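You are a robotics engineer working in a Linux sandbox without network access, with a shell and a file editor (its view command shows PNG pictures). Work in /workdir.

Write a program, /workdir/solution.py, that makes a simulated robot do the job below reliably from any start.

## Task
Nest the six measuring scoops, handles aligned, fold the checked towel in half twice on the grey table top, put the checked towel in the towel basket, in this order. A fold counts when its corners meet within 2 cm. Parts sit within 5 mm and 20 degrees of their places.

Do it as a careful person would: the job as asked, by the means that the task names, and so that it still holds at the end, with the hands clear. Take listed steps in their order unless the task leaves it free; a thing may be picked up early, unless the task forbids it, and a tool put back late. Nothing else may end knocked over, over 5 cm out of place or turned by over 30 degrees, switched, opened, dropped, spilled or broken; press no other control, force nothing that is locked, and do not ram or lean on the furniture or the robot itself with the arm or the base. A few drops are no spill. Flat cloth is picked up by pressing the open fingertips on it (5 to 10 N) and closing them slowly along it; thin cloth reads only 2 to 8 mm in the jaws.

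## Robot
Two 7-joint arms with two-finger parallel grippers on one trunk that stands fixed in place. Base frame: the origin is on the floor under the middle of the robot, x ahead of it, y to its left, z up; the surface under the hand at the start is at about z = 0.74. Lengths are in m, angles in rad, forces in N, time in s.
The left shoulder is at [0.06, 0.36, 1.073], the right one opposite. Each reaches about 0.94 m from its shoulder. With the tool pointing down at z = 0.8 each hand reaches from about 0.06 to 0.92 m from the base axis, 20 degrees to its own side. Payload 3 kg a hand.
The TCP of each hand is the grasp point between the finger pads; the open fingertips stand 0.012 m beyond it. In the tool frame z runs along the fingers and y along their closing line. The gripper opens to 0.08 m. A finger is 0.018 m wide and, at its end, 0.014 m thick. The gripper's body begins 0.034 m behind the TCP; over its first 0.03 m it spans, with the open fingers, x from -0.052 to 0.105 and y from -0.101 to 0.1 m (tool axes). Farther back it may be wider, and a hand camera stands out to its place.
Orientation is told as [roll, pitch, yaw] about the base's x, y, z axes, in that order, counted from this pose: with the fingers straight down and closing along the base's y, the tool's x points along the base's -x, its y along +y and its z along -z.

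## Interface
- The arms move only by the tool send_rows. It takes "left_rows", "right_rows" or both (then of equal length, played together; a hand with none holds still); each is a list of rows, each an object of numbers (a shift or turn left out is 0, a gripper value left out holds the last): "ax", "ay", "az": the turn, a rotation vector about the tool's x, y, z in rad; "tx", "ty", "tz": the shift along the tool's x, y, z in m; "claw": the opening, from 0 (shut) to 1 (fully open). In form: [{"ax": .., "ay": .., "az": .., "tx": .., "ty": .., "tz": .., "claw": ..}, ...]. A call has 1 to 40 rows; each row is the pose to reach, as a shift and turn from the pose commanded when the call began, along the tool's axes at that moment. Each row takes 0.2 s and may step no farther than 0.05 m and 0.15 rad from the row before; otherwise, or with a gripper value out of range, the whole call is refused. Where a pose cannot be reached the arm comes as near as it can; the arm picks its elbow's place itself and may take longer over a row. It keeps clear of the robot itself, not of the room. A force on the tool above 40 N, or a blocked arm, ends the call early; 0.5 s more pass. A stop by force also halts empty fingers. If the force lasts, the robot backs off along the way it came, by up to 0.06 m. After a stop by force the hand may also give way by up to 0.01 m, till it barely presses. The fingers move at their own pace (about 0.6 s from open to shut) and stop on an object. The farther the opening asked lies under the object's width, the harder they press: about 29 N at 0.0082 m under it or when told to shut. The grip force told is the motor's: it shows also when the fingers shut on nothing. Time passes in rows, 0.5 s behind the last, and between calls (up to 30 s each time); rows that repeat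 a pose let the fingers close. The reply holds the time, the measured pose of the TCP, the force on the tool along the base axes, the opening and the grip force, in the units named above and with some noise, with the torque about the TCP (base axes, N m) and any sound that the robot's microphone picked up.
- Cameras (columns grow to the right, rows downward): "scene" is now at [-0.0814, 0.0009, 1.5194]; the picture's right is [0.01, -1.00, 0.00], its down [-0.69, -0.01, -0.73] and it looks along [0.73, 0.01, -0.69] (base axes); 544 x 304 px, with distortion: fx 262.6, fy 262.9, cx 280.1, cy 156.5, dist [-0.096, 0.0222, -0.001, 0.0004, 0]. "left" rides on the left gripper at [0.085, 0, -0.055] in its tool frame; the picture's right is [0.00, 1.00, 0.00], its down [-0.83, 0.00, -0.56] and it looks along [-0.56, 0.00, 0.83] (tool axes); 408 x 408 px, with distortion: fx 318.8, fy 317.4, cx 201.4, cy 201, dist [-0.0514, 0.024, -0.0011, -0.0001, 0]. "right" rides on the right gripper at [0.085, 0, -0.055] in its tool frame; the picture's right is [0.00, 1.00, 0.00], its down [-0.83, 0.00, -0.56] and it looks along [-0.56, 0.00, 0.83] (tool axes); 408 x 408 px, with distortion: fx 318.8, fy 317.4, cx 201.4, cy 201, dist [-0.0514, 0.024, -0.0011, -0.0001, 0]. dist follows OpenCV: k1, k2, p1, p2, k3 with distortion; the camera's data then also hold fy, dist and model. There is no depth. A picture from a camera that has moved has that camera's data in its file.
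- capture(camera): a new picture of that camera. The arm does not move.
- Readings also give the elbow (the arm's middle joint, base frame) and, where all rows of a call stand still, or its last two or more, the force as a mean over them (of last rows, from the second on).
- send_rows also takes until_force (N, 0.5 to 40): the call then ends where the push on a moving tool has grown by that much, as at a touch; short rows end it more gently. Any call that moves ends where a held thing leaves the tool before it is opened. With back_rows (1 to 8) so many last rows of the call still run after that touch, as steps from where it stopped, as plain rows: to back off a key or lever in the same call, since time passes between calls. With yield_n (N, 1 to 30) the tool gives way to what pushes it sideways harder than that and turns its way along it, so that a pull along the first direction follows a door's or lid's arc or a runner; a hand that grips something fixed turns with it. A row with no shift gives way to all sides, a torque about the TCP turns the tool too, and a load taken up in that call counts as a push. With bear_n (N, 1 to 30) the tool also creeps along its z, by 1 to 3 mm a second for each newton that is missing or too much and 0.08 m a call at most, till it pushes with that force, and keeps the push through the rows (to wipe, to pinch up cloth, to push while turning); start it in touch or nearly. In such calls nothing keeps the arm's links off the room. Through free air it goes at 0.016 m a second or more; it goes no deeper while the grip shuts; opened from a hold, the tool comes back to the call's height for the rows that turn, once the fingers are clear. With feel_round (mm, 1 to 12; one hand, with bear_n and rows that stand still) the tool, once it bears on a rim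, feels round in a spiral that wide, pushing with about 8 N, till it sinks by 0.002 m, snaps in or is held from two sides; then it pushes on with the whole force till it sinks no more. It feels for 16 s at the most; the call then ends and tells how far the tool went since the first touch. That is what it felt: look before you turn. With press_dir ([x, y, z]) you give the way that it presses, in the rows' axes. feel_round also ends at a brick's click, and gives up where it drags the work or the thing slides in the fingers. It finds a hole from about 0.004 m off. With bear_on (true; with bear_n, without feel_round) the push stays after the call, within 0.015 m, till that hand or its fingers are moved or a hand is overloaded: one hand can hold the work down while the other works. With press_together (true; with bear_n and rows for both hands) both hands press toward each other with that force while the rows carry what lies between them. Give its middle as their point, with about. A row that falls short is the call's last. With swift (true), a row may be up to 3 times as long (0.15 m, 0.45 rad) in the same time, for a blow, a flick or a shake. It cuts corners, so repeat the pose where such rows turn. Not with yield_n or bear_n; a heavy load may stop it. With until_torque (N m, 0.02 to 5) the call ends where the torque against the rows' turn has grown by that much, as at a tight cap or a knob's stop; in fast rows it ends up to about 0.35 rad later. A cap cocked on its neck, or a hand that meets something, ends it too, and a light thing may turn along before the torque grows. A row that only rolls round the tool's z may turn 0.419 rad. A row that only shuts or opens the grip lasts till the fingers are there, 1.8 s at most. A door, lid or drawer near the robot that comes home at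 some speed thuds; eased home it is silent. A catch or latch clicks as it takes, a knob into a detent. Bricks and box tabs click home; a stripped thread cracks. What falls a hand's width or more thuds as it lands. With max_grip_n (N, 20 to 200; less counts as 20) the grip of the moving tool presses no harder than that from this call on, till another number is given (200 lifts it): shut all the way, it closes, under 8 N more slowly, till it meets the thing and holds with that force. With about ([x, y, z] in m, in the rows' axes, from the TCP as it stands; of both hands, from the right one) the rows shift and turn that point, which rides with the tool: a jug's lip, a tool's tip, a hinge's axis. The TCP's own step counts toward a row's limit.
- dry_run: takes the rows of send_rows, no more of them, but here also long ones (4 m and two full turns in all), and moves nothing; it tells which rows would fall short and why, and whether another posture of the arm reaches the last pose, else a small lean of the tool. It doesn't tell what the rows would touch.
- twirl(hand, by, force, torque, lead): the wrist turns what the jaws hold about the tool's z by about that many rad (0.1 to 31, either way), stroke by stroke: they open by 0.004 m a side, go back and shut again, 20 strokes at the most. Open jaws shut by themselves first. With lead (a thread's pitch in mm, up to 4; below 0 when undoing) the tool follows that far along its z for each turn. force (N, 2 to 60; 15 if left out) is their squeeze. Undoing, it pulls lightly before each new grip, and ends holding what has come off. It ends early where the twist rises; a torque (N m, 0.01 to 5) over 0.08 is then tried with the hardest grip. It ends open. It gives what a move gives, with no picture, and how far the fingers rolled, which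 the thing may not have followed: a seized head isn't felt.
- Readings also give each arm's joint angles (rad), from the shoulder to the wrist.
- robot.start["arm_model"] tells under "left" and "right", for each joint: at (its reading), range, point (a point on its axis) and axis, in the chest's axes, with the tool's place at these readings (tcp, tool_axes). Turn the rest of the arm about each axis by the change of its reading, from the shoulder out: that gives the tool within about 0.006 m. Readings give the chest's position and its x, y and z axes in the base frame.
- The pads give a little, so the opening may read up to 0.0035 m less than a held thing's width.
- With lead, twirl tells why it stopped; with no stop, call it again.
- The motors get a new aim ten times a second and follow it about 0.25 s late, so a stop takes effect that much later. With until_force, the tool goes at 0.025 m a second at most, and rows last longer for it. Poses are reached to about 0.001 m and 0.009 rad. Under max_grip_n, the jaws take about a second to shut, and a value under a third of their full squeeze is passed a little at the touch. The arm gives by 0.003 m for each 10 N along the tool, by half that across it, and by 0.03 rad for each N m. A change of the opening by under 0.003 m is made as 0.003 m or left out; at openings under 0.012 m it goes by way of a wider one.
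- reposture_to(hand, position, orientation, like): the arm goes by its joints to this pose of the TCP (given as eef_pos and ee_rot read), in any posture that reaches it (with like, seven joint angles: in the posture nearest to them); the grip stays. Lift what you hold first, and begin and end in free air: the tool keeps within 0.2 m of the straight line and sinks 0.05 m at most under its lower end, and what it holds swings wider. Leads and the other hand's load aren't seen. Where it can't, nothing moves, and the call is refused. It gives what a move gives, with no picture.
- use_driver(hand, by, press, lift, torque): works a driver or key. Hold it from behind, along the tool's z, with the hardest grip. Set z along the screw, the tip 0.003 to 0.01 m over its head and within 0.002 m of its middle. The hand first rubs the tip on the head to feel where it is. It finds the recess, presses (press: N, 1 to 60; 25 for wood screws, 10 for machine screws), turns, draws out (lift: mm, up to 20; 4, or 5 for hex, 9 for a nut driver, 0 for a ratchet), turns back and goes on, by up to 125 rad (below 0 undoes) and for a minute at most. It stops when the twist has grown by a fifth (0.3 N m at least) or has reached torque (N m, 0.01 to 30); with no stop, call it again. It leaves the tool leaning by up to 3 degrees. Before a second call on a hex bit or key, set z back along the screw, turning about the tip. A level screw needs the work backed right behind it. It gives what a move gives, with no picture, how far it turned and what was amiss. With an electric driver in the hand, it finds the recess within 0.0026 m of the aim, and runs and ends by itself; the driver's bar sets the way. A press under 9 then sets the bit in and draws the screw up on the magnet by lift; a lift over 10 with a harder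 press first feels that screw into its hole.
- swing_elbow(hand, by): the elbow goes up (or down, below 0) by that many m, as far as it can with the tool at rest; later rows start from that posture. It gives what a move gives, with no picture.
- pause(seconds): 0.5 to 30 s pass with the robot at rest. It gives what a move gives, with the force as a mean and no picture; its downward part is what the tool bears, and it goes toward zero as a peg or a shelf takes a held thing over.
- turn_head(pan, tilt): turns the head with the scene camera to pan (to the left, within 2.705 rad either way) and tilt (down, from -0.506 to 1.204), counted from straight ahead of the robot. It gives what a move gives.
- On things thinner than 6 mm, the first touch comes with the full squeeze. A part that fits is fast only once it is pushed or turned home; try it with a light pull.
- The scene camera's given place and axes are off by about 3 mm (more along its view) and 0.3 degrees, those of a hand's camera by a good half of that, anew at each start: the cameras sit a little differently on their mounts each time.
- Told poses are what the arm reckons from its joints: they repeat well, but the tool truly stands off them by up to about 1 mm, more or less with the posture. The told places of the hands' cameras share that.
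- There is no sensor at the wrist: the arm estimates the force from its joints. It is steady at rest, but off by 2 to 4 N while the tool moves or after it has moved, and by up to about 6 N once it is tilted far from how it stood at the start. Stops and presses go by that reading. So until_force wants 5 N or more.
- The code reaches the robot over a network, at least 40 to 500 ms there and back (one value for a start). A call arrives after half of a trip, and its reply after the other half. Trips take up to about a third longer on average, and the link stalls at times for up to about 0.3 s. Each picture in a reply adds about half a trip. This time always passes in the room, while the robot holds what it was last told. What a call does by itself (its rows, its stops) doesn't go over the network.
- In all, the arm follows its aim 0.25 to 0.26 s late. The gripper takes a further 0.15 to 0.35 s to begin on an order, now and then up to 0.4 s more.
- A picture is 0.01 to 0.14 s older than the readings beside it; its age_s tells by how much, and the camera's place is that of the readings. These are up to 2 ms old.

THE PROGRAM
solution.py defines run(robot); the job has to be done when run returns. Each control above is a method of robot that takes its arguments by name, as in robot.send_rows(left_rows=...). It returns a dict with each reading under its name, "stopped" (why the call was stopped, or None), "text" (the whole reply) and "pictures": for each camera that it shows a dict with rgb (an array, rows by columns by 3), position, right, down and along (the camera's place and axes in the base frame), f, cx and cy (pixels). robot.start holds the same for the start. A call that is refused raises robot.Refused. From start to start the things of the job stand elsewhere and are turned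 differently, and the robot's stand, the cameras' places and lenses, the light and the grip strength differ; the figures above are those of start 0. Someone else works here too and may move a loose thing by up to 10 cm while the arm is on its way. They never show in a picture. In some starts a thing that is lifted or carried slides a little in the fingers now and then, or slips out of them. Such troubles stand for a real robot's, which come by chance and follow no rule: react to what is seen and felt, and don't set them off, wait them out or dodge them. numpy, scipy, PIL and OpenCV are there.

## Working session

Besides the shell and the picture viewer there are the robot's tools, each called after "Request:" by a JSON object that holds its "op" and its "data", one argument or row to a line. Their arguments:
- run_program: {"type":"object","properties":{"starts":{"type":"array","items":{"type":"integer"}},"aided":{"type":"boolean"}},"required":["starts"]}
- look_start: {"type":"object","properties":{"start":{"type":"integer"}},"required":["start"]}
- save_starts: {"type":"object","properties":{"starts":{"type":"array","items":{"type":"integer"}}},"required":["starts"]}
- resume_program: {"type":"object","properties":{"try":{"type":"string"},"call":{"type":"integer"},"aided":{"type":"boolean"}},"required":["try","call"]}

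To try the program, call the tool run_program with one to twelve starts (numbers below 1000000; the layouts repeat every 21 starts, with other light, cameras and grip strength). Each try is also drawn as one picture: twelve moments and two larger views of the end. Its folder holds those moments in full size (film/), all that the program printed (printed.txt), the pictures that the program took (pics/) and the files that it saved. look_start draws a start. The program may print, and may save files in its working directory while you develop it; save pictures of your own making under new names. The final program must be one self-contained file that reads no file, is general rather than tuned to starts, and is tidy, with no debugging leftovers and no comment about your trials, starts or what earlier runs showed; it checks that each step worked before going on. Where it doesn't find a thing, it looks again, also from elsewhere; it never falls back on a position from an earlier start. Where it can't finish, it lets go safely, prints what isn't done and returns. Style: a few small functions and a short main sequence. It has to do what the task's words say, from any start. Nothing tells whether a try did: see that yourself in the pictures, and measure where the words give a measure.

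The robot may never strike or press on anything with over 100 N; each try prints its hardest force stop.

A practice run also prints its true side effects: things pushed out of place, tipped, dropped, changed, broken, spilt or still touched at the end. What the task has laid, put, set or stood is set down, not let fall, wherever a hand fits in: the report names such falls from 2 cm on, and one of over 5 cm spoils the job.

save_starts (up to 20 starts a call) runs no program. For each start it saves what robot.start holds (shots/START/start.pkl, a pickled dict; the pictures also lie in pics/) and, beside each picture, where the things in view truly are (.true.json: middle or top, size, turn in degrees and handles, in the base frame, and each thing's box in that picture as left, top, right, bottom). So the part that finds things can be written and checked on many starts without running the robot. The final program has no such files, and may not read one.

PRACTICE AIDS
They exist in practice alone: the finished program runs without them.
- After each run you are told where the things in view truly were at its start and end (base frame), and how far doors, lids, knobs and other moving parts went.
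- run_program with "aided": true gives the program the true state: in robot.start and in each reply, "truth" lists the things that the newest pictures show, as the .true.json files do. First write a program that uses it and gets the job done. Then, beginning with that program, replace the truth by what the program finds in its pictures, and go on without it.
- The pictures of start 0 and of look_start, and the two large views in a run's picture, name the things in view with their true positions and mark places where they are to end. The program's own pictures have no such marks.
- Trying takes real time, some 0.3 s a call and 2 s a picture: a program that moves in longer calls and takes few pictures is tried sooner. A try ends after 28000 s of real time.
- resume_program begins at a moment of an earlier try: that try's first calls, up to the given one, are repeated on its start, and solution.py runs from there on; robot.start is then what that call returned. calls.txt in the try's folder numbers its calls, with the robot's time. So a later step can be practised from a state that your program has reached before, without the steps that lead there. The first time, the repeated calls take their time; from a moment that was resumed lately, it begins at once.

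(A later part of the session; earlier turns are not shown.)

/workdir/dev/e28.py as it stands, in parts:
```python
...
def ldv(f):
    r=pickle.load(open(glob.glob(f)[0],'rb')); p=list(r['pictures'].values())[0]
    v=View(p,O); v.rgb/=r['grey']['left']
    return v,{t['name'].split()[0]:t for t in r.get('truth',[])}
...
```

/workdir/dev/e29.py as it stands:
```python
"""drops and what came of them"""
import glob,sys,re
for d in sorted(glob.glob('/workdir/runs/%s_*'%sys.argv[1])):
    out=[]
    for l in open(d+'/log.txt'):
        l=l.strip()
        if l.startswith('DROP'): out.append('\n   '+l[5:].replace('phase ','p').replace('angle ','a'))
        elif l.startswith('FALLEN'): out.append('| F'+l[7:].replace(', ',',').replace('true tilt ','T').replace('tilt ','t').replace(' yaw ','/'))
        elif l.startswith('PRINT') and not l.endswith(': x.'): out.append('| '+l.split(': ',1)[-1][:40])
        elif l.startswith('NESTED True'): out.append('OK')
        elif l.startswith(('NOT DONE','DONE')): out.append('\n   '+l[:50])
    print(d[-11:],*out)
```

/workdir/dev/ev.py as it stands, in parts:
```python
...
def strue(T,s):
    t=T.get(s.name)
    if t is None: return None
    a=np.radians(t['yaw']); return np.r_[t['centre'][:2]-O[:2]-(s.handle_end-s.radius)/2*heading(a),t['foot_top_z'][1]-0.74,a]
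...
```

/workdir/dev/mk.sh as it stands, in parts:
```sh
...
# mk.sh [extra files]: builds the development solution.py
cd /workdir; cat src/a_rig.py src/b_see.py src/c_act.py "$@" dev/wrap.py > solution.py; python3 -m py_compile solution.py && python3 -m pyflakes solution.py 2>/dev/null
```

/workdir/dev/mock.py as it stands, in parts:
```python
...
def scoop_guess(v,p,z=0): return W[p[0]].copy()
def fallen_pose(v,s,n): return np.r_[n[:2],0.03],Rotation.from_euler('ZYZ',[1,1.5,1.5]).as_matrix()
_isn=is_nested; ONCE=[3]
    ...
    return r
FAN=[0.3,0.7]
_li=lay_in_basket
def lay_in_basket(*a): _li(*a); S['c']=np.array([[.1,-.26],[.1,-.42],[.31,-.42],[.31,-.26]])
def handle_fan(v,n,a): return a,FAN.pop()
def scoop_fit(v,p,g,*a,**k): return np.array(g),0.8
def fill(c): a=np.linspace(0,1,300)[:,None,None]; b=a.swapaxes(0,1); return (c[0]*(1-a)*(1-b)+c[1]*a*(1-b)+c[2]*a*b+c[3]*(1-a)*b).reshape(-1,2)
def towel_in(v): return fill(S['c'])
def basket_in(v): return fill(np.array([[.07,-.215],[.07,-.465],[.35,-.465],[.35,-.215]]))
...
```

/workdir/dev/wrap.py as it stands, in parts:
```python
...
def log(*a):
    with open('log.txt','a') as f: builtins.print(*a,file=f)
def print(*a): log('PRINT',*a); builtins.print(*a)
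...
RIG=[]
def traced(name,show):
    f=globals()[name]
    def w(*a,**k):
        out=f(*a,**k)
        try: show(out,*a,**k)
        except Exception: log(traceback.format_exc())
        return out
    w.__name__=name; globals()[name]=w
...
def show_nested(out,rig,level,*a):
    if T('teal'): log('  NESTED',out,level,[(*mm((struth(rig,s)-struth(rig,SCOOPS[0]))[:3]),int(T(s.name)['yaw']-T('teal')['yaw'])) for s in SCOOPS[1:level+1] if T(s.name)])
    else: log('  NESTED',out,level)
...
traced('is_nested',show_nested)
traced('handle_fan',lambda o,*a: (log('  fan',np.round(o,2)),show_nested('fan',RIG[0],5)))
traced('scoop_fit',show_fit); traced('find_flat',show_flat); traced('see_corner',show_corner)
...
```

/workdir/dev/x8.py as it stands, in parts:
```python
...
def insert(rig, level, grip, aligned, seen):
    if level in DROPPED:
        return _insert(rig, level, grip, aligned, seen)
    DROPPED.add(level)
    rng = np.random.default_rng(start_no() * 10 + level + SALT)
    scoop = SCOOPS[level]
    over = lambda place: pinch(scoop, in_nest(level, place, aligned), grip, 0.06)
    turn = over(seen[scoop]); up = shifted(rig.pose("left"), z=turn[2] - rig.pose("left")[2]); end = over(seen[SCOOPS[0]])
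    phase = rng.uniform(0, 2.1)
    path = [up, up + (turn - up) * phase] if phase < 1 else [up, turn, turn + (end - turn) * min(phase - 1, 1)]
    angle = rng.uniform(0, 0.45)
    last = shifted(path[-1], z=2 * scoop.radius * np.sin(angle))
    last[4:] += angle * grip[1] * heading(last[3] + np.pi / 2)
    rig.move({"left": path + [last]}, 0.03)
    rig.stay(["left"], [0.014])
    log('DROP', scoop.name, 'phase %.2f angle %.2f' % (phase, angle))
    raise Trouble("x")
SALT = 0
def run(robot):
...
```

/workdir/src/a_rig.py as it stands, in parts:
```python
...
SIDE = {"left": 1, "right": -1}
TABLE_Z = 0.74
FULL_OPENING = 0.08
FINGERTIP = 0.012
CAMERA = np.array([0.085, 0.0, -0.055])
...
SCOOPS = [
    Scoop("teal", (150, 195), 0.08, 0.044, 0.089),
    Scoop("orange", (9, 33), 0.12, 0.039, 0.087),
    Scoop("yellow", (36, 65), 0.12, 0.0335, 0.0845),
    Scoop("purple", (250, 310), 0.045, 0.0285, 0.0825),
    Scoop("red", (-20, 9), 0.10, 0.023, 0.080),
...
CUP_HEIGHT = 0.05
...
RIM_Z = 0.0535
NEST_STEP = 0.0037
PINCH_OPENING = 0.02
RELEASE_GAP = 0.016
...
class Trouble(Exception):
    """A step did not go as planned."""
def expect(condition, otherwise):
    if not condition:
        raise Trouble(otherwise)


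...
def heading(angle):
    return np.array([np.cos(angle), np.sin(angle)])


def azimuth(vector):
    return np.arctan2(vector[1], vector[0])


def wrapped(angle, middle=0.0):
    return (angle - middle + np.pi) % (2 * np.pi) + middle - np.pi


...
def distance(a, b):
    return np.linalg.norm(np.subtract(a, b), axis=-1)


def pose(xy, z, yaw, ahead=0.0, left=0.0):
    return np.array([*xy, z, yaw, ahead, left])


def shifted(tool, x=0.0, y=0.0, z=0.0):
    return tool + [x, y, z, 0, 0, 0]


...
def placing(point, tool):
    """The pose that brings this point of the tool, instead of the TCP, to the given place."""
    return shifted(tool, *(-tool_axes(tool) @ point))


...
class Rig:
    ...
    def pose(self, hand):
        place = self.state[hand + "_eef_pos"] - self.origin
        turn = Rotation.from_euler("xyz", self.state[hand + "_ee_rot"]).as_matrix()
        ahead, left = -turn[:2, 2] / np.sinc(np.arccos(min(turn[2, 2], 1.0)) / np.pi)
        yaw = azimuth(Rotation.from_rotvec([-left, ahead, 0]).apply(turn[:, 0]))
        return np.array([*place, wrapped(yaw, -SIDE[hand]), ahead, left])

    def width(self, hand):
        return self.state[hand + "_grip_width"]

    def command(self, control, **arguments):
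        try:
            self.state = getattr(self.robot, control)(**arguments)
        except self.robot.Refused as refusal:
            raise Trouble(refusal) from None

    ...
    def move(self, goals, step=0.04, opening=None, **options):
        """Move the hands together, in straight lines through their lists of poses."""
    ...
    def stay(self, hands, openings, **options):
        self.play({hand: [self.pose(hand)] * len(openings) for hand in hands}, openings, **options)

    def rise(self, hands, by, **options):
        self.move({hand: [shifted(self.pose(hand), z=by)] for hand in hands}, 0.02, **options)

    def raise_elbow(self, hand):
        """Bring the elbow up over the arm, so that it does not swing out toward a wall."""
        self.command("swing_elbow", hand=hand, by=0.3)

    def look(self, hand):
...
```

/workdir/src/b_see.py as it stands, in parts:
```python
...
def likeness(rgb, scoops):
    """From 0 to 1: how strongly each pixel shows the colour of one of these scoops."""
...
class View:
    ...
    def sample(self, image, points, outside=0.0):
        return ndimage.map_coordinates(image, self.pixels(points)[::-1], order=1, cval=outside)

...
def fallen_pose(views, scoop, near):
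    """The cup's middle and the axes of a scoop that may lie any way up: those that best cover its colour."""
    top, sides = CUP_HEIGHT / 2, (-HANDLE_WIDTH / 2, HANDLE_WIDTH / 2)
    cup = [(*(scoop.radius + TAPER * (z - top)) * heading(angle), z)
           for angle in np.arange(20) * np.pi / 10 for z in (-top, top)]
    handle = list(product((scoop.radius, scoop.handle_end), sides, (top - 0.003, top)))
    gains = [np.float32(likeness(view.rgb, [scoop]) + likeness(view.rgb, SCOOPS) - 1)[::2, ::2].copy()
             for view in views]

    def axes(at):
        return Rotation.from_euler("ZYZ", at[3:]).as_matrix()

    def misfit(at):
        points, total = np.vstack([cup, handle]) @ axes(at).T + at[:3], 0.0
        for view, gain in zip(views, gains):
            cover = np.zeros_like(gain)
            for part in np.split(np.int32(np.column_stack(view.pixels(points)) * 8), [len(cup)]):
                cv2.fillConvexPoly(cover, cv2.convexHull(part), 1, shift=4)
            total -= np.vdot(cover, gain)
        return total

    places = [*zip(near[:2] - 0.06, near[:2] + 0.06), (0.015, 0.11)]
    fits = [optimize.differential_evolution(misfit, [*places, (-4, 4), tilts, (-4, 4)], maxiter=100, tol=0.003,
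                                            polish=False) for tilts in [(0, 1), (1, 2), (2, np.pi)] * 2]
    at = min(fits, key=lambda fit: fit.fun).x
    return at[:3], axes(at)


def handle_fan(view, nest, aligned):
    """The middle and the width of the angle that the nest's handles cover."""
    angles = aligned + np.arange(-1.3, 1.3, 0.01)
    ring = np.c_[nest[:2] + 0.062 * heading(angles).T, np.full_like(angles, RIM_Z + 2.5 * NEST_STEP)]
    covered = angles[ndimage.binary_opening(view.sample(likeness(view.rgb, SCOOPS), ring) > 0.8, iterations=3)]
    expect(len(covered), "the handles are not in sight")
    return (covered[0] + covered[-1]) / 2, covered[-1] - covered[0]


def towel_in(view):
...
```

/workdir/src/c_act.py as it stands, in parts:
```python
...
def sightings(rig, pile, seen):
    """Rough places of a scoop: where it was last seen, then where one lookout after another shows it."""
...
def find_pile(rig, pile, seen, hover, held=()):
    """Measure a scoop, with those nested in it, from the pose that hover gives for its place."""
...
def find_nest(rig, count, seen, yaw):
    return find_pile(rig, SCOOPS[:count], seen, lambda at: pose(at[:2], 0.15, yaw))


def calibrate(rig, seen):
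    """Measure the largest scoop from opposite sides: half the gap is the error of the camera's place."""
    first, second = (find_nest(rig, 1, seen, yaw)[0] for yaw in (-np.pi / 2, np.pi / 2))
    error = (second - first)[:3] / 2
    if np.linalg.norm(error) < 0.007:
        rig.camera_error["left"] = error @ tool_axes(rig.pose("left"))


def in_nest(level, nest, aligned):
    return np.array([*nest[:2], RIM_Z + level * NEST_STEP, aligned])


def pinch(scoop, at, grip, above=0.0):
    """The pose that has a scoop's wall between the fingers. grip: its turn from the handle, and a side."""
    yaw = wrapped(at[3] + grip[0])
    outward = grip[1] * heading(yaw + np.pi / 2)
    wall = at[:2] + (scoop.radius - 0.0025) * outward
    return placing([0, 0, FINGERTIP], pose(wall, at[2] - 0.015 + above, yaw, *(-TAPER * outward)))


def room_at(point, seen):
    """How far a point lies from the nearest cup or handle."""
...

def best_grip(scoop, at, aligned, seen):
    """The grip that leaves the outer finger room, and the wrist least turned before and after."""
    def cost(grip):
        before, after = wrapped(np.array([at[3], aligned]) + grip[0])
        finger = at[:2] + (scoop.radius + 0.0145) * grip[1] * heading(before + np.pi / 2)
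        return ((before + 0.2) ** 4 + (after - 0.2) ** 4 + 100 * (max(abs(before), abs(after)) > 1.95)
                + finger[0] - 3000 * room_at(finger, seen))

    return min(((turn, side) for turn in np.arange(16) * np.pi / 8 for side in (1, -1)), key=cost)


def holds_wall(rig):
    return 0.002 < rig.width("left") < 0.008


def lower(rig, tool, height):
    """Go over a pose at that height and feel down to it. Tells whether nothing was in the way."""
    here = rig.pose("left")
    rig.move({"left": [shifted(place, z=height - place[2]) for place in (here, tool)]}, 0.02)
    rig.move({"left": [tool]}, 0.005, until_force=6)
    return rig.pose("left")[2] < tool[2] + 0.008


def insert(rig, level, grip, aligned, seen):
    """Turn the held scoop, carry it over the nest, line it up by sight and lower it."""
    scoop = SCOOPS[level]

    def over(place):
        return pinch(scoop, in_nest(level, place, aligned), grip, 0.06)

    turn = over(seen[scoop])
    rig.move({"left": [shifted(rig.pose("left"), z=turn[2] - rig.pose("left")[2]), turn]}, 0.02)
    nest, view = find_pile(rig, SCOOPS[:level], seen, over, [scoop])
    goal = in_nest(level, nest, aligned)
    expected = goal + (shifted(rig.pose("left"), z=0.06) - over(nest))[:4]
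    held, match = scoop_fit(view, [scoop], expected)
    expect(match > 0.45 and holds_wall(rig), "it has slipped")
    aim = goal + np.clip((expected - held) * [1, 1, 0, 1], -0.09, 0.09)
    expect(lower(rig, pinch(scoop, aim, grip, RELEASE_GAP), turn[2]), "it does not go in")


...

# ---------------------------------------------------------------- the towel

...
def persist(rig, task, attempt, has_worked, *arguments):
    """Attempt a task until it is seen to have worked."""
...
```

```bash
cd /workdir; python3 - <<'E'
p='src/a_rig.py'; s=open(p).read()
s=s.replace('''TABLE_Z = 0.74
''','''TABLE_Z = 0.74
LEFT_SHOULDER = np.array([0.06, 0.36])
''')
s=s.replace('''    def command(self''','''    def within_reach(self, xy):
        """The nearest place that the left hand reaches with ease."""
        shoulder = LEFT_SHOULDER - self.origin[:2]
        return shoulder + (xy - shoulder) * min(1.0, 0.74 / distance(xy, shoulder))

    def command(self''')
open(p,'w').write(s)

p='src/b_see.py'; s=open(p).read()
a=s.index('    places = [*zip('); b=s.index('def towel_in')
s=s[:a]+'''    places = [*zip(near[:2] - 0.06, near[:2] + 0.06), (0.015, 0.11)]
    sectors = product(((-0.3, 2.4), (1.8, 4.5), (3.9, 6.6)), ((0, 1), (1, 2), (2, np.pi)), [(-4, 4)])
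    fits = [optimize.differential_evolution(misfit, [*places, *sector], maxiter=100, tol=0.003, polish=False)
            for sector in sectors]
    at = min(fits, key=lambda fit: fit.fun).x
    return at[:3], axes(at)


def handle_heading(view, scoop, at):
    """The way that a scoop's handle sticks out of the nest."""
    ways = heading(np.arange(-np.pi, np.pi, 0.01)).T
    ring = at[:3] + 0.058 * np.c_[ways, np.zeros(len(ways))]
    return azimuth((view.sample(likeness(view.rgb, [scoop]), ring) > 0.8) @ ways)


'''+s[b:]
open(p,'w').write(s)

p='src/c_act.py'; s=open(p).read()
s=s.replace('def best_grip(scoop, at, aligned, seen):\n    """The grip that leaves the outer finger room, and the wrist least turned before and after."""',
 'def best_grip(rig, scoop, at, aligned, seen):\n    """The grip that is within reach, leaves the outer finger room and turns the wrist least."""')
s=s.replace('+ finger[0] - 3000 * room_at(finger, seen))','+ finger[0] + 600 * distance(finger, rig.within_reach(finger)) - 3000 * room_at(finger, seen))')
s=s.replace('turn = over(seen[scoop])','turn = over(rig.within_reach(seen[scoop][:2]))')
a=s.index('    expect(lower(rig, pinch(scoop, aim'); b=s.index('# ---------------------------------------------------------------- the towel')
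s=s[:a]+'''    nudges = 0.003 * np.array([(0, 0), (1, 0), (0, 1), (-1, 0), (0, -1)])
    expect(any(lower(rig, shifted(pinch(scoop, aim, grip, RELEASE_GAP), *nudge), turn[2]) for nudge in nudges),
           "it does not go in")


def add_scoop(rig, level, aligned, seen):
    """Pinch a scoop by its wall and put it into the nest; if it will not go in, put it back."""
    scoop = SCOOPS[level]

    def hover(at):
        return pinch(scoop, at, best_grip(rig, scoop, at, aligned, seen), 0.085)

    at, _ = find_pile(rig, [scoop], seen, hover)
    grip = best_grip(rig, scoop, at, aligned, seen)
    try:
        rig.move({"left": [hover(at), pinch(scoop, at, grip, 0.028)]})
        expect(lower(rig, pinch(scoop, at, grip), rig.pose("left")[2]), "the fingers met something")
        rig.stay(["left"], [0.0], max_grip_n=30)
        expect(holds_wall(rig), "it is not in the jaws")
        insert(rig, level, grip, aligned, seen)
    except Trouble:
        if holds_wall(rig):
            lower(rig, pinch(scoop, at, grip), 0.135)
        raise
    finally:
        rig.stay(["left"], [0.014], max_grip_n=200)
        rig.rise(["left"], 0.04)
        rig.stay(["left"], [PINCH_OPENING])


def turn_handle(rig, at, aligned):
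    """Push the handle of a nested scoop round with the side of the fingers."""
    stray = wrapped(at[3] - aligned)
    angles = aligned + np.sign(stray) * np.linspace(abs(stray) + 0.5, 0.275, 12)
    arc = [pose(at[:2] + 0.069 * heading(angle), at[2] + FINGERTIP - 0.005, wrapped(2 * aligned + np.pi) / 2)
           for angle in angles]
    rig.stay(["left"], [0.0])
    if lower(rig, arc[0], 0.11):
        rig.move({"left": [*arc[1:], arc[-2]]}, 0.005)
    rig.rise(["left"], 0.04)
    rig.stay(["left"], [PINCH_OPENING])


def stand_up(rig, scoop, middle, axis, place):
    """Take a tipped scoop across its cup and set it down at a free place, leaning the hand to right it."""
    middle = middle + 0.003 * axis
    opening, clear = min(2 * scoop.radius + 0.012, FULL_OPENING), max(middle[2] + 0.05, 0.125)
    yaw, lean = np.clip(wrapped(azimuth(-axis), -0.8), -3.7, 2.1), min(np.arccos(axis[2]), 1.2)
    rig.stay(["left"], [opening])
    try:
        lower(rig, pose(middle[:2], middle[2] + 0.005, yaw), clear)
        rig.stay(["left"], [0.0])
        expect(rig.width("left") > scoop.radius, "it is not in the jaws")
        lower(rig, pose(place, 0.02, -2.5, *(-lean * heading(-2.5))), clear)
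    finally:
        rig.stay(["left"], [opening] * 3)
        back = placing([0, 0, 0.06], rig.pose("left"))
        rig.move({"left": [back, shifted(back, z=0.07)]}, 0.015)
        rig.stay(["left"], [PINCH_OPENING])


def recover(rig, scoop, seen):
    """Find a lost scoop and measure it from three sides, standing it up until it is upright."""
    place = np.array([0.16, seen[SCOOPS[0]][1] - 0.22])
    for _ in range(4):
        near, views = next(sightings(rig, [scoop], seen)), []
        for yaw in (-1.5, 0.0, 1.5):
            rig.move({"left": [pose(rig.within_reach(near[:2]), 0.19, yaw)]})
            views.append(rig.look("left"))
        rig.raise_elbow("left")
        middle, axes = fallen_pose(views, scoop, near)
        if axes[2, 2] > 0.97:
            seen[scoop] = np.array([*(middle + axes[:, 2] * CUP_HEIGHT / 2), azimuth(axes[:, 0])])
            return
        stand_up(rig, scoop, middle, axes[:, 2], place)
        seen[scoop] = np.array([*place, RIM_Z, 0.0])
    raise Trouble("it will not stand")


def nest_scoop(rig, level, aligned, seen):
    scoop = SCOOPS[level]
    if seen[scoop] is None:
        recover(rig, scoop, seen)
    if distance(seen[scoop][:3], in_nest(level, seen[SCOOPS[0]], aligned)[:3]) < 0.015:
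        turn_handle(rig, seen[scoop], aligned)
    else:
        add_scoop(rig, level, aligned, seen)


def is_nested(rig, level, aligned, seen):
    scoop = SCOOPS[level]
    nest, view = find_nest(rig, level + 1, seen, np.clip(rig.pose("left")[3], -2, 2))
    goal = in_nest(level, nest, handle_heading(view, scoop, in_nest(level, nest, aligned)))
    at, match = scoop_fit(view, [scoop], goal, wall=NEST_STEP)
    inside = match > 0.55 and np.all(np.abs(at - goal)[:3] < [0.01, 0.01, 0.015])
    seen[scoop] = in_nest(level, nest, at[3]) if inside else None
    return inside and abs(wrapped(at[3] - aligned)) < 0.2


def nest_scoops(rig):
    seen = dict.fromkeys(SCOOPS)
    rig.move({"right": [pose((0.0, -0.3), 0.3, np.pi)]})
    rig.stay(["left"], [PINCH_OPENING])
    calibrate(rig, seen)
    aligned = find_nest(rig, 1, seen, 0.0)[0][3]
    for level in range(1, len(SCOOPS)):
        persist(rig, f"nest the {SCOOPS[level].name} scoop", nest_scoop, is_nested, level, aligned, seen)


'''+s[b:]
open(p,'w').write(s)

p='dev/wrap.py'; s=open(p).read()
s=s.replace("traced('handle_fan',lambda o,*a: (log('  fan',np.round(o,2)),show_nested('fan',RIG[0],5)))","traced('turn_handle',lambda o,rig,at,al: log('PRINT : turned handle from %.0f'%np.degrees(wrapped(at[3]-al))))\ntraced('nest_scoops',lambda o,*a: show_nested('fan',RIG[0],5))")
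open(p,'w').write(s)
p='dev/mock.py'; s=open(p).read()
s=s.replace("def handle_fan(v,n,a): return a,FAN.pop()","def handle_heading(v,s,a): return a[3]+(FAN.pop() if FAN else 0)").replace("FAN=[0.3,0.7]","FAN=[0.7]; TILT=[0,1.5]")
s=s.replace("[1,1.5,1.5]","[1,TILT.pop(),1.5]")
open(p,'w').write(s)
p='dev/x8.py'; s=open(p).read()
s=s.replace("over(seen[scoop])","over(rig.within_reach(seen[scoop][:2]))").replace("SALT = 0","SALT = 1000").replace("phase = rng.uniform(0, 2.1)","phase = rng.uniform(0, 1.5) if rng.random() < 0.3 else rng.uniform(1.5, 2.05)")
open(p,'w').write(s)
E
dev/mk.sh; python3 dev/mock.py; grep -c stand_up /tmp/mock/arm.txt;  grep -c turn_handle /tmp/mock/arm.txt; dev/mk.sh dev/xc.py dev/x8.py
cat > dev/e31.py <<'E'
"""handle_heading on the saved is_nested views"""
exec(open('/workdir/dev/e28.py').read().split("if __name__")[0])
import re
E=[]
for run in sys.argv[1:]:
  for d in sorted(glob.glob('/workdir/runs/%s_*'%run)):
    L=open(d+'/log.txt').read().splitlines()
    for l,n in zip(L,L[1:]):
        m=re.match(r'\s+fit (\d+) is_nested (\w+)',l)
        if m and 'NESTED True' in n:
            v,T=ldv(d+'/v%02d*'%int(m.group(1))); s=[s for s in SCOOPS if s.name==m.group(2)][0]
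            if s.name not in T: continue
            tr=strue(T,s); e=np.degrees(wrapped(handle_heading(v,s,tr)-tr[3])); E.append(e)
            if abs(e)>5: print(d[-11:],m.group(1),s.name,round(e))
print(len(E),np.mean(E),np.std(E))
E
python3 dev/e31.py 041 043 039
```

```text
ok 212 calls 442.69999999999993 s
9
6
041_start40 8 orange 6
041_start40 12 yellow 6
/043_start1 13 orange 5
148 0.3057548820586494 1.8453681923262157
```

Request:
{"op": "run_program", "data": {
  "starts": [1,4,5,10,13,17,20,6],
  "aided": true
}}

```text
start 1: the program ran to its end; ended at 514 s after 237 calls; force stops 0; side effects: none; picture: runs/044_start1/film.png
truly, at the start (base frame, m): orange measuring scoop middle [0.735, 0.231, 0.769], turned 90.0 degrees; yellow measuring scoop middle [0.835, 0.226, 0.769], turned 90.0 degrees; purple measuring scoop middle [0.785, 0.308, 0.769], turned -90.0 degrees; red measuring scoop middle [0.677, 0.312, 0.769], turned -90.0 degrees; blue measuring scoop middle [0.589, 0.323, 0.768], turned -90.0 degrees; checked towel middle [0.723, -0.104, 0.741], its own corners [[0.556, 0.112, 0.741], [0.567, -0.311, 0.741], [0.883, -0.314, 0.741], [0.872, 0.11, 0.742]], 100% lying open; grey table top top [0.78, -0.11, 0.74], turned -90.0 degrees; towel basket top [0.723, -0.49, 0.744], turned -90.0 degrees; teal measuring scoop middle [0.625, 0.235, 0.769], turned 90.0 degrees; door lever middle [0.389, 0.572, 1.021], turned to -0.0 degrees (shut 0.0, open 40.0); draining tray middle [0.723, 0.265, 0.747], turned -90.0 degrees
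truly, at the end (base frame, m): orange measuring scoop middle [0.626, 0.237, 0.773], turned 90.0 degrees; yellow measuring scoop middle [0.625, 0.238, 0.777], turned 87.0 degrees; purple measuring scoop middle [0.623, 0.242, 0.781], turned 91.0 degrees; red measuring scoop middle [0.624, 0.241, 0.784], turned 91.0 degrees; blue measuring scoop middle [0.624, 0.242, 0.788], turned 90.0 degrees; checked towel middle [0.723, -0.104, 0.741], its own corners [[0.556, 0.111, 0.741], [0.567, -0.311, 0.741], [0.883, -0.314, 0.741], [0.872, 0.11, 0.742]], 100% lying open; teal measuring scoop middle [0.625, 0.235, 0.769], turned 90.0 degrees; draining tray middle [0.723, 0.265, 0.747], turned -90.0 degrees; towel basket middle [0.723, -0.49, 0.76], turned -90.0 degrees
truly, parts that move: door lever turns from 0 (shut) to 40 (open) degrees: -0 at the start, -0 to -0 on the way, -0 at the end

start 4: the program ran to its end; ended at 692 s after 339 calls; force stops 0; side effects: none; picture: runs/044_start4/film.png
truly, at the start (base frame, m): orange measuring scoop middle [0.735, 0.231, 0.769], turned 90.0 degrees; yellow measuring scoop middle [0.835, 0.226, 0.769], turned 90.0 degrees; purple measuring scoop middle [0.785, 0.308, 0.769], turned -90.0 degrees; red measuring scoop middle [0.677, 0.312, 0.769], turned -90.0 degrees; blue measuring scoop middle [0.589, 0.323, 0.768], turned -90.0 degrees; checked towel middle [0.704, -0.132, 0.741], its own corners [[0.529, 0.077, 0.741], [0.556, -0.345, 0.741], [0.872, -0.335, 0.741], [0.845, 0.087, 0.742]], 100% lying open; grey table top top [0.78, -0.11, 0.74], turned -90.0 degrees; towel basket top [0.723, -0.49, 0.744], turned -90.0 degrees; door lever middle [0.389, 0.572, 1.021], turned to -0.0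 degrees (shut 0.0, open 40.0); teal measuring scoop middle [0.625, 0.235, 0.769], turned 90.0 degrees; draining tray middle [0.723, 0.265, 0.747], turned -90.0 degrees
truly, at the end (base frame, m): orange measuring scoop middle [0.622, 0.235, 0.773], turned 91.0 degrees; yellow measuring scoop middle [0.624, 0.238, 0.777], turned 88.0 degrees; purple measuring scoop middle [0.622, 0.241, 0.781], turned 91.0 degrees; red measuring scoop middle [0.617, 0.241, 0.784], turned 97.0 degrees; blue measuring scoop middle [0.642, -0.033, 0.787], turned -129.0 degrees; checked towel middle [0.704, -0.132, 0.741], its own corners [[0.528, 0.076, 0.741], [0.556, -0.345, 0.741], [0.872, -0.335, 0.741], [0.844, 0.087, 0.742]], 100% lying open; teal measuring scoop middle [0.622, 0.234, 0.769], turned 88.0 degrees; draining tray middle [0.723, 0.265, 0.747], turned -90.0 degrees; towel basket middle [0.723, -0.49, 0.76], turned -90.0 degrees
truly, parts that move: door lever turns from 0 (shut) to 40 (open) degrees: -0 at the start, -0 to -0 on the way, -0 at the end
not done could not nest the blue scoop

start 5: the program ran to its end; ended at 675 s after 328 calls; force stops 0; side effects: none; picture: runs/044_start5/film.png
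truly, at the start (base frame, m): orange measuring scoop middle [0.735, 0.281, 0.769], turned 90.0 degrees; yellow measuring scoop middle [0.835, 0.276, 0.769], turned 90.0 degrees; purple measuring scoop middle [0.785, 0.358, 0.769], turned -90.0 degrees; red measuring scoop middle [0.677, 0.362, 0.769], turned -90.0 degrees; blue measuring scoop middle [0.589, 0.373, 0.768], turned -90.0 degrees; checked towel middle [0.777, -0.064, 0.741], its own corners [[0.618, 0.157, 0.741], [0.614, -0.266, 0.741], [0.93, -0.279, 0.741], [0.933, 0.145, 0.742]], 100% lying open; grey table top top [0.78, -0.06, 0.74], turned -90.0 degrees; towel basket top [0.723, -0.44, 0.744], turned -90.0 degrees; door lever middle [0.389, 0.622, 1.021], turned to -0.0 degrees (shut 0.0, open 40.0); teal measuring scoop middle [0.625, 0.285, 0.769], turned 90.0 degrees; draining tray middle [0.723, 0.315, 0.747], turned -90.0 degrees
truly, at the end (base frame, m): orange measuring scoop middle [0.636, 0.279, 0.773], turned 89.0 degrees; yellow measuring scoop middle [0.632, 0.28, 0.777], turned 103.0 degrees; purple measuring scoop middle [0.634, 0.279, 0.781], turned 101.0 degrees; red measuring scoop middle [0.634, 0.283, 0.784], turned 103.0 degrees; blue measuring scoop middle [0.607, 0.372, 0.755], turned 49.0 degrees; checked towel middle [0.777, -0.064, 0.741], its own corners [[0.617, 0.157, 0.741], [0.614, -0.266, 0.741], [0.93, -0.278, 0.741], [0.932, 0.144, 0.742]], 100% lying open; teal measuring scoop middle [0.633, 0.279, 0.769], turned 90.0 degrees; draining tray middle [0.724, 0.313, 0.747], turned -90.0 degrees; towel basket middle [0.723, -0.44, 0.76], turned -90.0 degrees
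truly, parts that move: door lever turns from 0 (shut) to 40 (open) degrees: -0 at the start, -0 to -0 on the way, -0 at the end
not done could not nest the blue scoop

start 10: the program ran to its end; ended at 665 s after 304 calls; force stops 1, the hardest at 40 N; side effects: none; picture: runs/044_start10/film.png
truly, at the start (base frame, m): orange measuring scoop middle [0.735, 0.231, 0.769], turned 90.0 degrees; yellow measuring scoop middle [0.835, 0.227, 0.769], turned 90.0 degrees; purple measuring scoop middle [0.785, 0.308, 0.769], turned -90.0 degrees; red measuring scoop middle [0.677, 0.312, 0.769], turned -90.0 degrees; blue measuring scoop middle [0.589, 0.323, 0.768], turned -90.0 degrees; checked towel middle [0.696, -0.115, 0.741], its own corners [[0.52, 0.094, 0.741], [0.549, -0.329, 0.741], [0.865, -0.317, 0.741], [0.836, 0.105, 0.742]], 100% lying open; grey table top top [0.78, -0.11, 0.74], turned -90.0 degrees; towel basket top [0.723, -0.49, 0.744], turned -90.0 degrees; door lever middle [0.389, 0.572, 1.021], turned to -0.0 degrees (shut 0.0, open 40.0); teal measuring scoop middle [0.625, 0.236, 0.769], turned 90.0 degrees; draining tray middle [0.723, 0.265, 0.747], turned -90.0 degrees; towel basket middle [0.723, -0.49, 0.76], turned -90.0 degrees
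truly, at the end (base frame, m): orange measuring scoop middle [0.62, 0.236, 0.773], turned 89.0 degrees; yellow measuring scoop middle [0.621, 0.239, 0.777], turned 89.0 degrees; purple measuring scoop middle [0.622, 0.24, 0.781], turned 84.0 degrees; red measuring scoop middle [0.682, 0.297, 0.761], turned -122.0 degrees; blue measuring scoop middle [0.589, 0.323, 0.768], turned -90.0 degrees; checked towel middle [0.697, -0.113, 0.741], its own corners [[0.524, 0.097, 0.741], [0.548, -0.325, 0.741], [0.864, -0.316, 0.741], [0.836, 0.106, 0.742]], 100% lying open; teal measuring scoop middle [0.62, 0.236, 0.769], turned 92.0 degrees; draining tray middle [0.723, 0.265, 0.747], turned -90.0 degrees; towel basket middle [0.723, -0.49, 0.76], turned -90.0 degrees
truly, parts that move: door lever turns from 0 (shut) to 40 (open) degrees: -0 at the start, -0 to -0 on the way, -0 at the end
not done could not nest the red scoop

start 13: the program ran to its end; ended at 764 s after 347 calls; force stops 0; side effects: none; picture: runs/044_start13/film.png
truly, at the start (base frame, m): orange measuring scoop middle [0.735, 0.281, 0.769], turned 90.0 degrees; yellow measuring scoop middle [0.835, 0.277, 0.769], turned 90.0 degrees; purple measuring scoop middle [0.785, 0.358, 0.769], turned -90.0 degrees; red measuring scoop middle [0.677, 0.362, 0.769], turned -90.0 degrees; blue measuring scoop middle [0.589, 0.373, 0.768], turned -90.0 degrees; checked towel middle [0.713, -0.083, 0.741], its own corners [[0.537, 0.126, 0.741], [0.566, -0.297, 0.741], [0.882, -0.285, 0.741], [0.853, 0.137, 0.742]], 100% lying open; grey table top top [0.78, -0.06, 0.74], turned -90.0 degrees; towel basket top [0.723, -0.44, 0.744], turned -90.0 degrees; teal measuring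 scoop middle [0.625, 0.286, 0.769], turned 90.0 degrees; draining tray middle [0.723, 0.315, 0.747], turned -90.0 degrees; door lever middle [0.389, 0.622, 1.021], turned to -0.0 degrees (shut 0.0, open 40.0)
truly, at the end (base frame, m): orange measuring scoop middle [0.625, 0.289, 0.773], turned 87.0 degrees; yellow measuring scoop middle [0.625, 0.29, 0.777], turned 86.0 degrees; purple measuring scoop middle [0.624, 0.293, 0.781], turned 89.0 degrees; red measuring scoop middle [0.628, 0.295, 0.784], turned 82.0 degrees; blue measuring scoop middle [0.671, 0.255, 0.758], turned 127.0 degrees; checked towel middle [0.714, -0.082, 0.741], its own corners [[0.539, 0.127, 0.741], [0.566, -0.295, 0.741], [0.882, -0.285, 0.741], [0.854, 0.137, 0.742]], 100% lying open; teal measuring scoop middle [0.625, 0.286, 0.769], turned 90.0 degrees; draining tray middle [0.723, 0.315, 0.747], turned -90.0 degrees; towel basket middle [0.723, -0.44, 0.76], turned -90.0 degrees
truly, parts that move: door lever turns from 0 (shut) to 40 (open) degrees: -0 at the start, -0 to -0 on the way, -0 at the end
not done could not nest the blue scoop

start 17: the program ran to its end; ended at 719 s after 354 calls; force stops 0; side effects: none; picture: runs/044_start17/film.png
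truly, at the start (base frame, m): orange measuring scoop middle [0.735, 0.381, 0.769], turned 90.0 degrees; yellow measuring scoop middle [0.835, 0.377, 0.769], turned 90.0 degrees; purple measuring scoop middle [0.785, 0.458, 0.769], turned -90.0 degrees; red measuring scoop middle [0.677, 0.462, 0.769], turned -90.0 degrees; blue measuring scoop middle [0.589, 0.473, 0.768], turned -90.0 degrees; checked towel middle [0.774, 0.058, 0.741], its own corners [[0.601, 0.269, 0.741], [0.624, -0.153, 0.741], [0.94, -0.147, 0.741], [0.917, 0.276, 0.742]], 100% lying open; grey table top top [0.78, 0.04, 0.74], turned -90.0 degrees; towel basket top [0.723, -0.34, 0.744], turned -90.0 degrees; door lever middle [0.389, 0.722, 1.021], turned to -0.0 degrees (shut 0.0, open 40.0); teal measuring scoop middle [0.625, 0.386, 0.769], turned 90.0 degrees; draining tray middle [0.723, 0.415, 0.747], turned -90.0 degrees; door middle [0.1, 0.722, 0.999], turned to 0.0 degrees (shut 0.0, open 100.0)
truly, at the end (base frame, m): orange measuring scoop middle [0.628, 0.39, 0.773], turned 85.0 degrees; yellow measuring scoop middle [0.625, 0.39, 0.777], turned 88.0 degrees; purple measuring scoop middle [0.624, 0.391, 0.781], turned 90.0 degrees; red measuring scoop middle [0.625, 0.392, 0.784], turned 90.0 degrees; blue measuring scoop middle [0.626, 0.393, 0.788], turned 84.0 degrees; checked towel middle [0.775, 0.058, 0.741], its own corners [[0.602, 0.267, 0.741], [0.624, -0.152, 0.741], [0.94, -0.147, 0.741], [0.917, 0.276, 0.742]], 100% lying open; teal measuring scoop middle [0.625, 0.386, 0.769], turned 88.0 degrees; draining tray middle [0.723, 0.415, 0.747], turned -90.0 degrees; towel basket middle [0.723, -0.34, 0.76], turned -90.0 degrees
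truly, parts that move: door lever turns from 0 (shut) to 40 (open) degrees: -0 at the start, -0 to -0 on the way, -0 at the end; door turns from 0 (shut) to 100 (open) degrees: 0 at the start, 0 to 0 on the way, 0 at the end

start 20: the program ran to its end; ended at 293 s after 166 calls; force stops 0; side effects: none; picture: runs/044_start20/film.png
truly, at the start (base frame, m): orange measuring scoop middle [0.735, 0.381, 0.769], turned 90.0 degrees; yellow measuring scoop middle [0.835, 0.376, 0.769], turned 90.0 degrees; purple measuring scoop middle [0.785, 0.458, 0.769], turned -90.0 degrees; red measuring scoop middle [0.677, 0.462, 0.769], turned -90.0 degrees; blue measuring scoop middle [0.589, 0.473, 0.768], turned -90.0 degrees; checked towel middle [0.748, 0.018, 0.741], its own corners [[0.574, 0.228, 0.741], [0.599, -0.195, 0.741], [0.916, -0.186, 0.741], [0.89, 0.237, 0.742]], 100% lying open; grey table top top [0.781, 0.04, 0.74], turned -90.0 degrees; towel basket top [0.723, -0.34, 0.744], turned -90.0 degrees; teal measuring scoop middle [0.625, 0.385, 0.769], turned 90.0 degrees; door lever middle [0.389, 0.722, 1.021], turned to -0.0 degrees (shut 0.0, open 40.0); draining tray middle [0.723, 0.415, 0.747], turned -90.0 degrees
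truly, at the end (base frame, m): orange measuring scoop middle [0.619, 0.386, 0.773], turned 92.0 degrees; yellow measuring scoop middle [0.622, 0.39, 0.777], turned 89.0 degrees; red measuring scoop middle [0.677, 0.462, 0.769], turned -90.0 degrees; blue measuring scoop middle [0.589, 0.473, 0.768], turned -90.0 degrees; checked towel middle [0.748, 0.018, 0.741], its own corners [[0.574, 0.228, 0.741], [0.599, -0.195, 0.741], [0.916, -0.186, 0.741], [0.89, 0.237, 0.742]], 100% lying open; teal measuring scoop middle [0.622, 0.386, 0.769], turned 89.0 degrees; draining tray middle [0.723, 0.415, 0.747], turned -90.0 degrees; towel basket middle [0.723, -0.34, 0.76], turned -90.0 degrees
truly, parts that move: door lever turns from 0 (shut) to 40 (open) degrees: -0 at the start, -0 to -0 on the way, -0 at the end
not done could not nest the purple scoop

start 6: the program ran to its end; ended at 641 s after 281 calls; force stops 0; side effects: none; picture: runs/044_start6/film.png
truly, at the start (base frame, m): orange measuring scoop middle [0.735, 0.331, 0.769], turned 90.0 degrees; yellow measuring scoop middle [0.835, 0.326, 0.769], turned 90.0 degrees; purple measuring scoop middle [0.785, 0.408, 0.769], turned -90.0 degrees; red measuring scoop middle [0.677, 0.412, 0.769], turned -90.0 degrees; blue measuring scoop middle [0.589, 0.423, 0.768], turned -90.0 degrees; checked towel middle [0.699, -0.012, 0.741], its own corners [[0.515, 0.189, 0.741], [0.561, -0.232, 0.741], [0.876, -0.207, 0.741], [0.83, 0.213, 0.742]], 100% lying open; grey table top top [0.78, -0.01, 0.74], turned -90.0 degrees; towel basket top [0.723, -0.39, 0.744], turned -90.0 degrees; door lever middle [0.389, 0.672, 1.021], turned to -0.0 degrees (shut 0.0, open 40.0); teal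 measuring scoop middle [0.625, 0.335, 0.769], turned 90.0 degrees; draining tray middle [0.723, 0.365, 0.747], turned -90.0 degrees; door middle [0.1, 0.672, 0.999], turned to 0.0 degrees (shut 0.0, open 100.0)
truly, at the end (base frame, m): orange measuring scoop middle [0.627, 0.338, 0.773], turned 86.0 degrees; yellow measuring scoop middle [0.622, 0.34, 0.777], turned 94.0 degrees; purple measuring scoop middle [0.618, 0.341, 0.781], turned 98.0 degrees; red measuring scoop middle [0.626, 0.342, 0.784], turned 85.0 degrees; blue measuring scoop middle [0.621, 0.344, 0.788], turned 97.0 degrees; checked towel middle [0.7, -0.012, 0.741], its own corners [[0.517, 0.188, 0.741], [0.561, -0.232, 0.741], [0.876, -0.207, 0.741], [0.829, 0.213, 0.742]], 100% lying open; teal measuring scoop middle [0.625, 0.336, 0.769], turned 90.0 degrees; draining tray middle [0.723, 0.365, 0.747], turned -90.0 degrees; towel basket middle [0.723, -0.39, 0.76], turned -90.0 degrees
truly, parts that move: door lever turns from 0 (shut) to 40 (open) degrees: -0 at the start, -0 to -0 on the way, -0 at the end; door turns from 0 (shut) to 100 (open) degrees: 0 at the start, 0 to 0 on the way, 0 at the end
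```

```bash
cd /workdir; sed -i "s/out.append('| F'+l\[7:\].replace(', ',',').replace('true tilt ','T').replace('tilt ','t').replace(' yaw ','\/'))/out.append('| F'+re.sub(r' (orange|yellow|purple|red|blue)| call \\\\d+|\\\\.0','',l[7:]).replace(', ',',').replace('true tilt ','T').replace('tilt ','t').replace(' yaw ','\/').replace(' dir ',' d').replace(' err ',' e'))/" dev/e29.py; python3 dev/e29.py 044 | cut -c1-520
```

```text
/044_start1 
   orange p0.84 a0.10 | F10 [220,203,25] t1/91 d-48 e[-1,1,-3] T0/91 OK 
   yellow p1.93 a0.11 OK 
   purple p1.54 a0.30 | F22 [253,258,24] t1/120 d134 e[-1,0,-5] T0/120 OK 
   red p1.82 a0.40 | F31 [196,199,22] t86/-109 d-19 e[-1,0,-5] T88/-108 | F34 [155,-15,21] t1/-38 d121 e[-1,0,-5] T0/-38 OK 
   blue p1.83 a0.29 | F43 [209,296,16] t88/-153 d117 e[-1,-1,-4] T88/-154 | F46 [159,-5,21] t0/107 d23 e[-1,0,-4] T0/107 OK 
   DONE nest_scoops call 236 t=511  w 0.02 0.0799
044_start10 
   orange p1.54 a0.37 | F10 [198,220,30] t1/33 d-167 e[1,1,0] T1/33 OK 
   yellow p1.53 a0.37 | F19 [235,258,29] t179/130 d-55 e[0,0,-1] T180/130 | F22 [164,33,25] t180/-82 d-109 e[1,1,-1] T180/-83 | F25 [158,-4,32] t87/137 d42 e[1,0,-1] T87/135 | stopped in row 1 (left hand): the force  | F32 [139,9,32] t88/140 d51 e[1,1,-1] T87/139 | F35 [100,6,26] t2/133 d-169 e[2,0,-1] T0/133 OK 
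   purple p1.12 a0.26 | F45 [337,325,30] t86/36 d-53 e[2,1,-1] T88/35 | F48 [159,-7,23] t1/112 d70 e[1,1,-3] T0/112 OK 
   red p0.02 a0.29 | F57 [185,321,26] t86/-122 d-33 e[0,1,0] T88/-122 | stopped in row 40 (left hand): the arm w | F62 [185,321,26] t86/-122 d-33 e[1,1,-1] T88/-122 | it is not in the jaws. | F67 [185,321,26] t86/-123 d-33 e[0,1,-1] T88/-122 | stopped in row 39 (left hand): the arm w 
   NOT DONE could not nest the red scoop
044_start13 
   orange p1.51 a0.24 | F10 [233,269,42] t87/56 d-32 e[0,1,0] T88/56 | F13 [100,57,26] t0/137 d38 e[0,2,0] T0/137 OK 
   yellow p0.11 a0.17 | F22 [297,257,29] t0/56 d10 e[0,2,0] T0/56 OK 
   purple p2.05 a0.37 | turned handle from 31 OK 
   red p1.69 a0.03 | F35 [239,347,28] t179/108 d18 e[0,1,-1] T180/108 | F38 [151,45,22] t86/127 d37 e[0,1,0] T87/126 | F41 [152,46,24] t0/103 d108 e[0,2,-2] T0/103 OK | the blue scoop is nowhere to be seen. | F55 [77,384,31] t36/-91 d-92 e[1,1,-1] T36/-92 | F58 [182,51,27] t37/44 d15 e[0,1,-2] T37/44 | F61 [169,60,26] t34/67 d77 e[0,2,-2] T35/66 | F64 [159,44,24] t0/27 d133 e[0,1,-1] T0/27 
   blue p1.80 a0.20 | F70 [176,232,21] t87/128 d38 e[0,1,-1] T88/127 | it is not in the jaws. | F75 [176,232,23] t86/127 d38 e[-1,1,0] T88/127 | it is not in the jaws. 
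   NOT DONE could not nest the blue scoop
044_start17 
   orange p1.83 a0.31 OK 
   yellow p1.70 a0.16 | F12 [277,341,27] t179/13 d-36 e[-1,0,-1] T180/13 | F15 [156,143,32] t87/134 d43 e[-1,0,-1] T87/134 | F18 [100,150,34] t17/164 d-138 e[15,0,5] T2/165 | it is not in the jaws. | F25 [67,143,24] t0/148 d-114 e[0,0,-1] T0/147 OK 
   purple p1.77 a0.20 | F34 [228,320,29] t87/-103 d2 e[-1,-1,-1] T88/-101 | F37 [157,139,24] t1/-131 d-10 e[-1,-1,-2] T0/-131 OK | the red scoop is nowhere to be seen. | F53 [164,477,35] t38/-87 d-88 e[0,-1,-1] T37/-88 | F56 [161,143,24] t0/37 d-10 e[-1,-1,-2] T0/37 
   red p1.82 a0.30 | F62 [162,216,24] t179/-64 d22 e[-1,-1,-2] T179/-64 | F65 [160,139,22] t85/-52 d37 e[0,0,-2] T87/-51 | F68 [155,138,23] t1/-36 d-103 e[0,0,-2] T0/-36 OK 
   blue p1.67 a0.21 | F77 [107,408,92] t0/85 d68 e[-1,-1,-1] T0/85 OK 
   DONE nest_scoops call 353 t=716  w 0.0199 0.0801
044_start20 
   orange p1.61 a0.11 | F10 [193,353,25] t1/-3 d-119 e[2,1,-3] T0/-2 OK 
   yellow p0.52 a0.03 | F19 [301,353,26] t0/89 d-45 e[2,1,-3] T0/89 OK 
   purple p0.90 a0.23 | F28 [346,507,27] t84/80 d-8 e[2,0,-5] T88/80 | the left hand cannot reach its place. | F33 [346,507,27] t85/80 d-9 e[2,0,-5] T88/80 | the left hand cannot reach its place. | F38 [346,507,27] t85/79 d-9 e[3,0,-6] T88/80 | the left hand cannot reach its place. 
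   NOT DONE could not nest the purple scoop
/044_start4 
   orange p1.72 a0.40 | F10 [190,236,30] t0/19 d-164 e[0,0,1] T0/19 OK 
   yellow p1.70 a0.26 | F19 [207,248,37] t87/101 d12 e[0,0,0] T88/101 | F22 [161,-3,26] t0/115 d135 e[0,0,0] T0/115 OK 
   purple p0.15 a0.18 | F31 [238,293,30] t89/-56 d-146 e[1,0,0] T88/-57 | F34 [100,8,25] t3/143 d-150 e[1,0,-1] T0/143 OK 
   red p1.29 a0.01 | F43 [145,306,29] t1/91 d87 e[0,-1,0] T0/91 | it is not in the jaws. | F49 [208,271,29] t0/89 d123 e[0,-1,0] T0/89 OK 
   blue p1.67 a0.32 | F58 [232,442,16] t88/-143 d127 e[1,-1,1] T88/-144 | F61 [133,-30,16] t84/-128 d-17 e[-1,-3,-2] T88/-129 | it is not in the jaws. | F68 [133,-30,17] t86/-134 d-25 e[-1,-1,-1] T88/-129 | it is not in the jaws. | F75 [134,-30,18] t86/-135 d-26 e[0,-1,0] T88/-129 | it is not in the jaws. 
   NOT DONE could not nest the blue scoop
/044_start5 
   orange p1.61 a0.09 | F10 [191,230,44] t47/21 d-22 e[0,0,-3] T47/20 | F13 [167,46,23] t1/71 d9 e[0,-1,-3] T0/71 OK 
   yellow p0.72 a0.19 | F23 [273,271,27] t1/80 d-83 e[1,0,-2] T2/81 OK 
   purple p1.67 a0.37 | F32 [200,262,26] t1/136 d152 e[1,0,-4] T0/136 OK | the red scoop is nowhere to be seen. | F47 [160,379,34] t38/-96 d-95 e[0,-1,-1] T37/-96 | F50 [162,40,23] t1/35 d41 e[1,-1,-4] T0/35 
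   red p1.21 a0.22 | F58 [169,69,22] t2/65 d150 e[1,0,-4] T0/65 OK 
   blue p1.55 a0.26 | F67 [78,352,30] t37/94 d95 e[0,0,-3] T36/94 | it is not in the jaws. | F72 [82,351,31] t37/57 d48 e[0,-1,-2] T35/57 | it is not in the jaws. | F77 [78,354,30] t36/49 d62 e[0,-1,-2] T35/49 | it is not in the jaws. 
   NOT DONE could not nest the blue scoop
/044_start6 
   orange p1.80 a0.13 OK 
   yellow p1.60 a0.34 | F12 [240,320,40] t87/55 d-34 e[1,0,3] T88/54 | F15 [100,110,43] t104/132 d-142 e[20,6,24] T0/148 | it is not in the jaws. | F22 [109,81,28] t0/142 d112 e[1,0,2] T0/142 OK 
   purple p1.94 a0.13 OK 
   red p0.65 a0.06 | F34 [248,446,29] t87/-72 d17 e[0,1,1] T88/-72 | F37 [168,92,24] t89/13 d103 e[1,0,2] T87/14 | F40 [152,90,27] t0/-33 d-146 e[1,1,1] T0/-33 OK 
   blue p1.61 a0.38 | F49 [211,397,22] t89/-109 d161 e[1,-1,2] T88/-109 | F52 [145,100,20] t87/75 d-14 e[0,1,2] T87/75 | F55 [155,94,29] t6/105 d92 e[0,0,2] T6/105 OK 
   DONE nest_scoops call 280 t=638  w 0.0195 0.08
```

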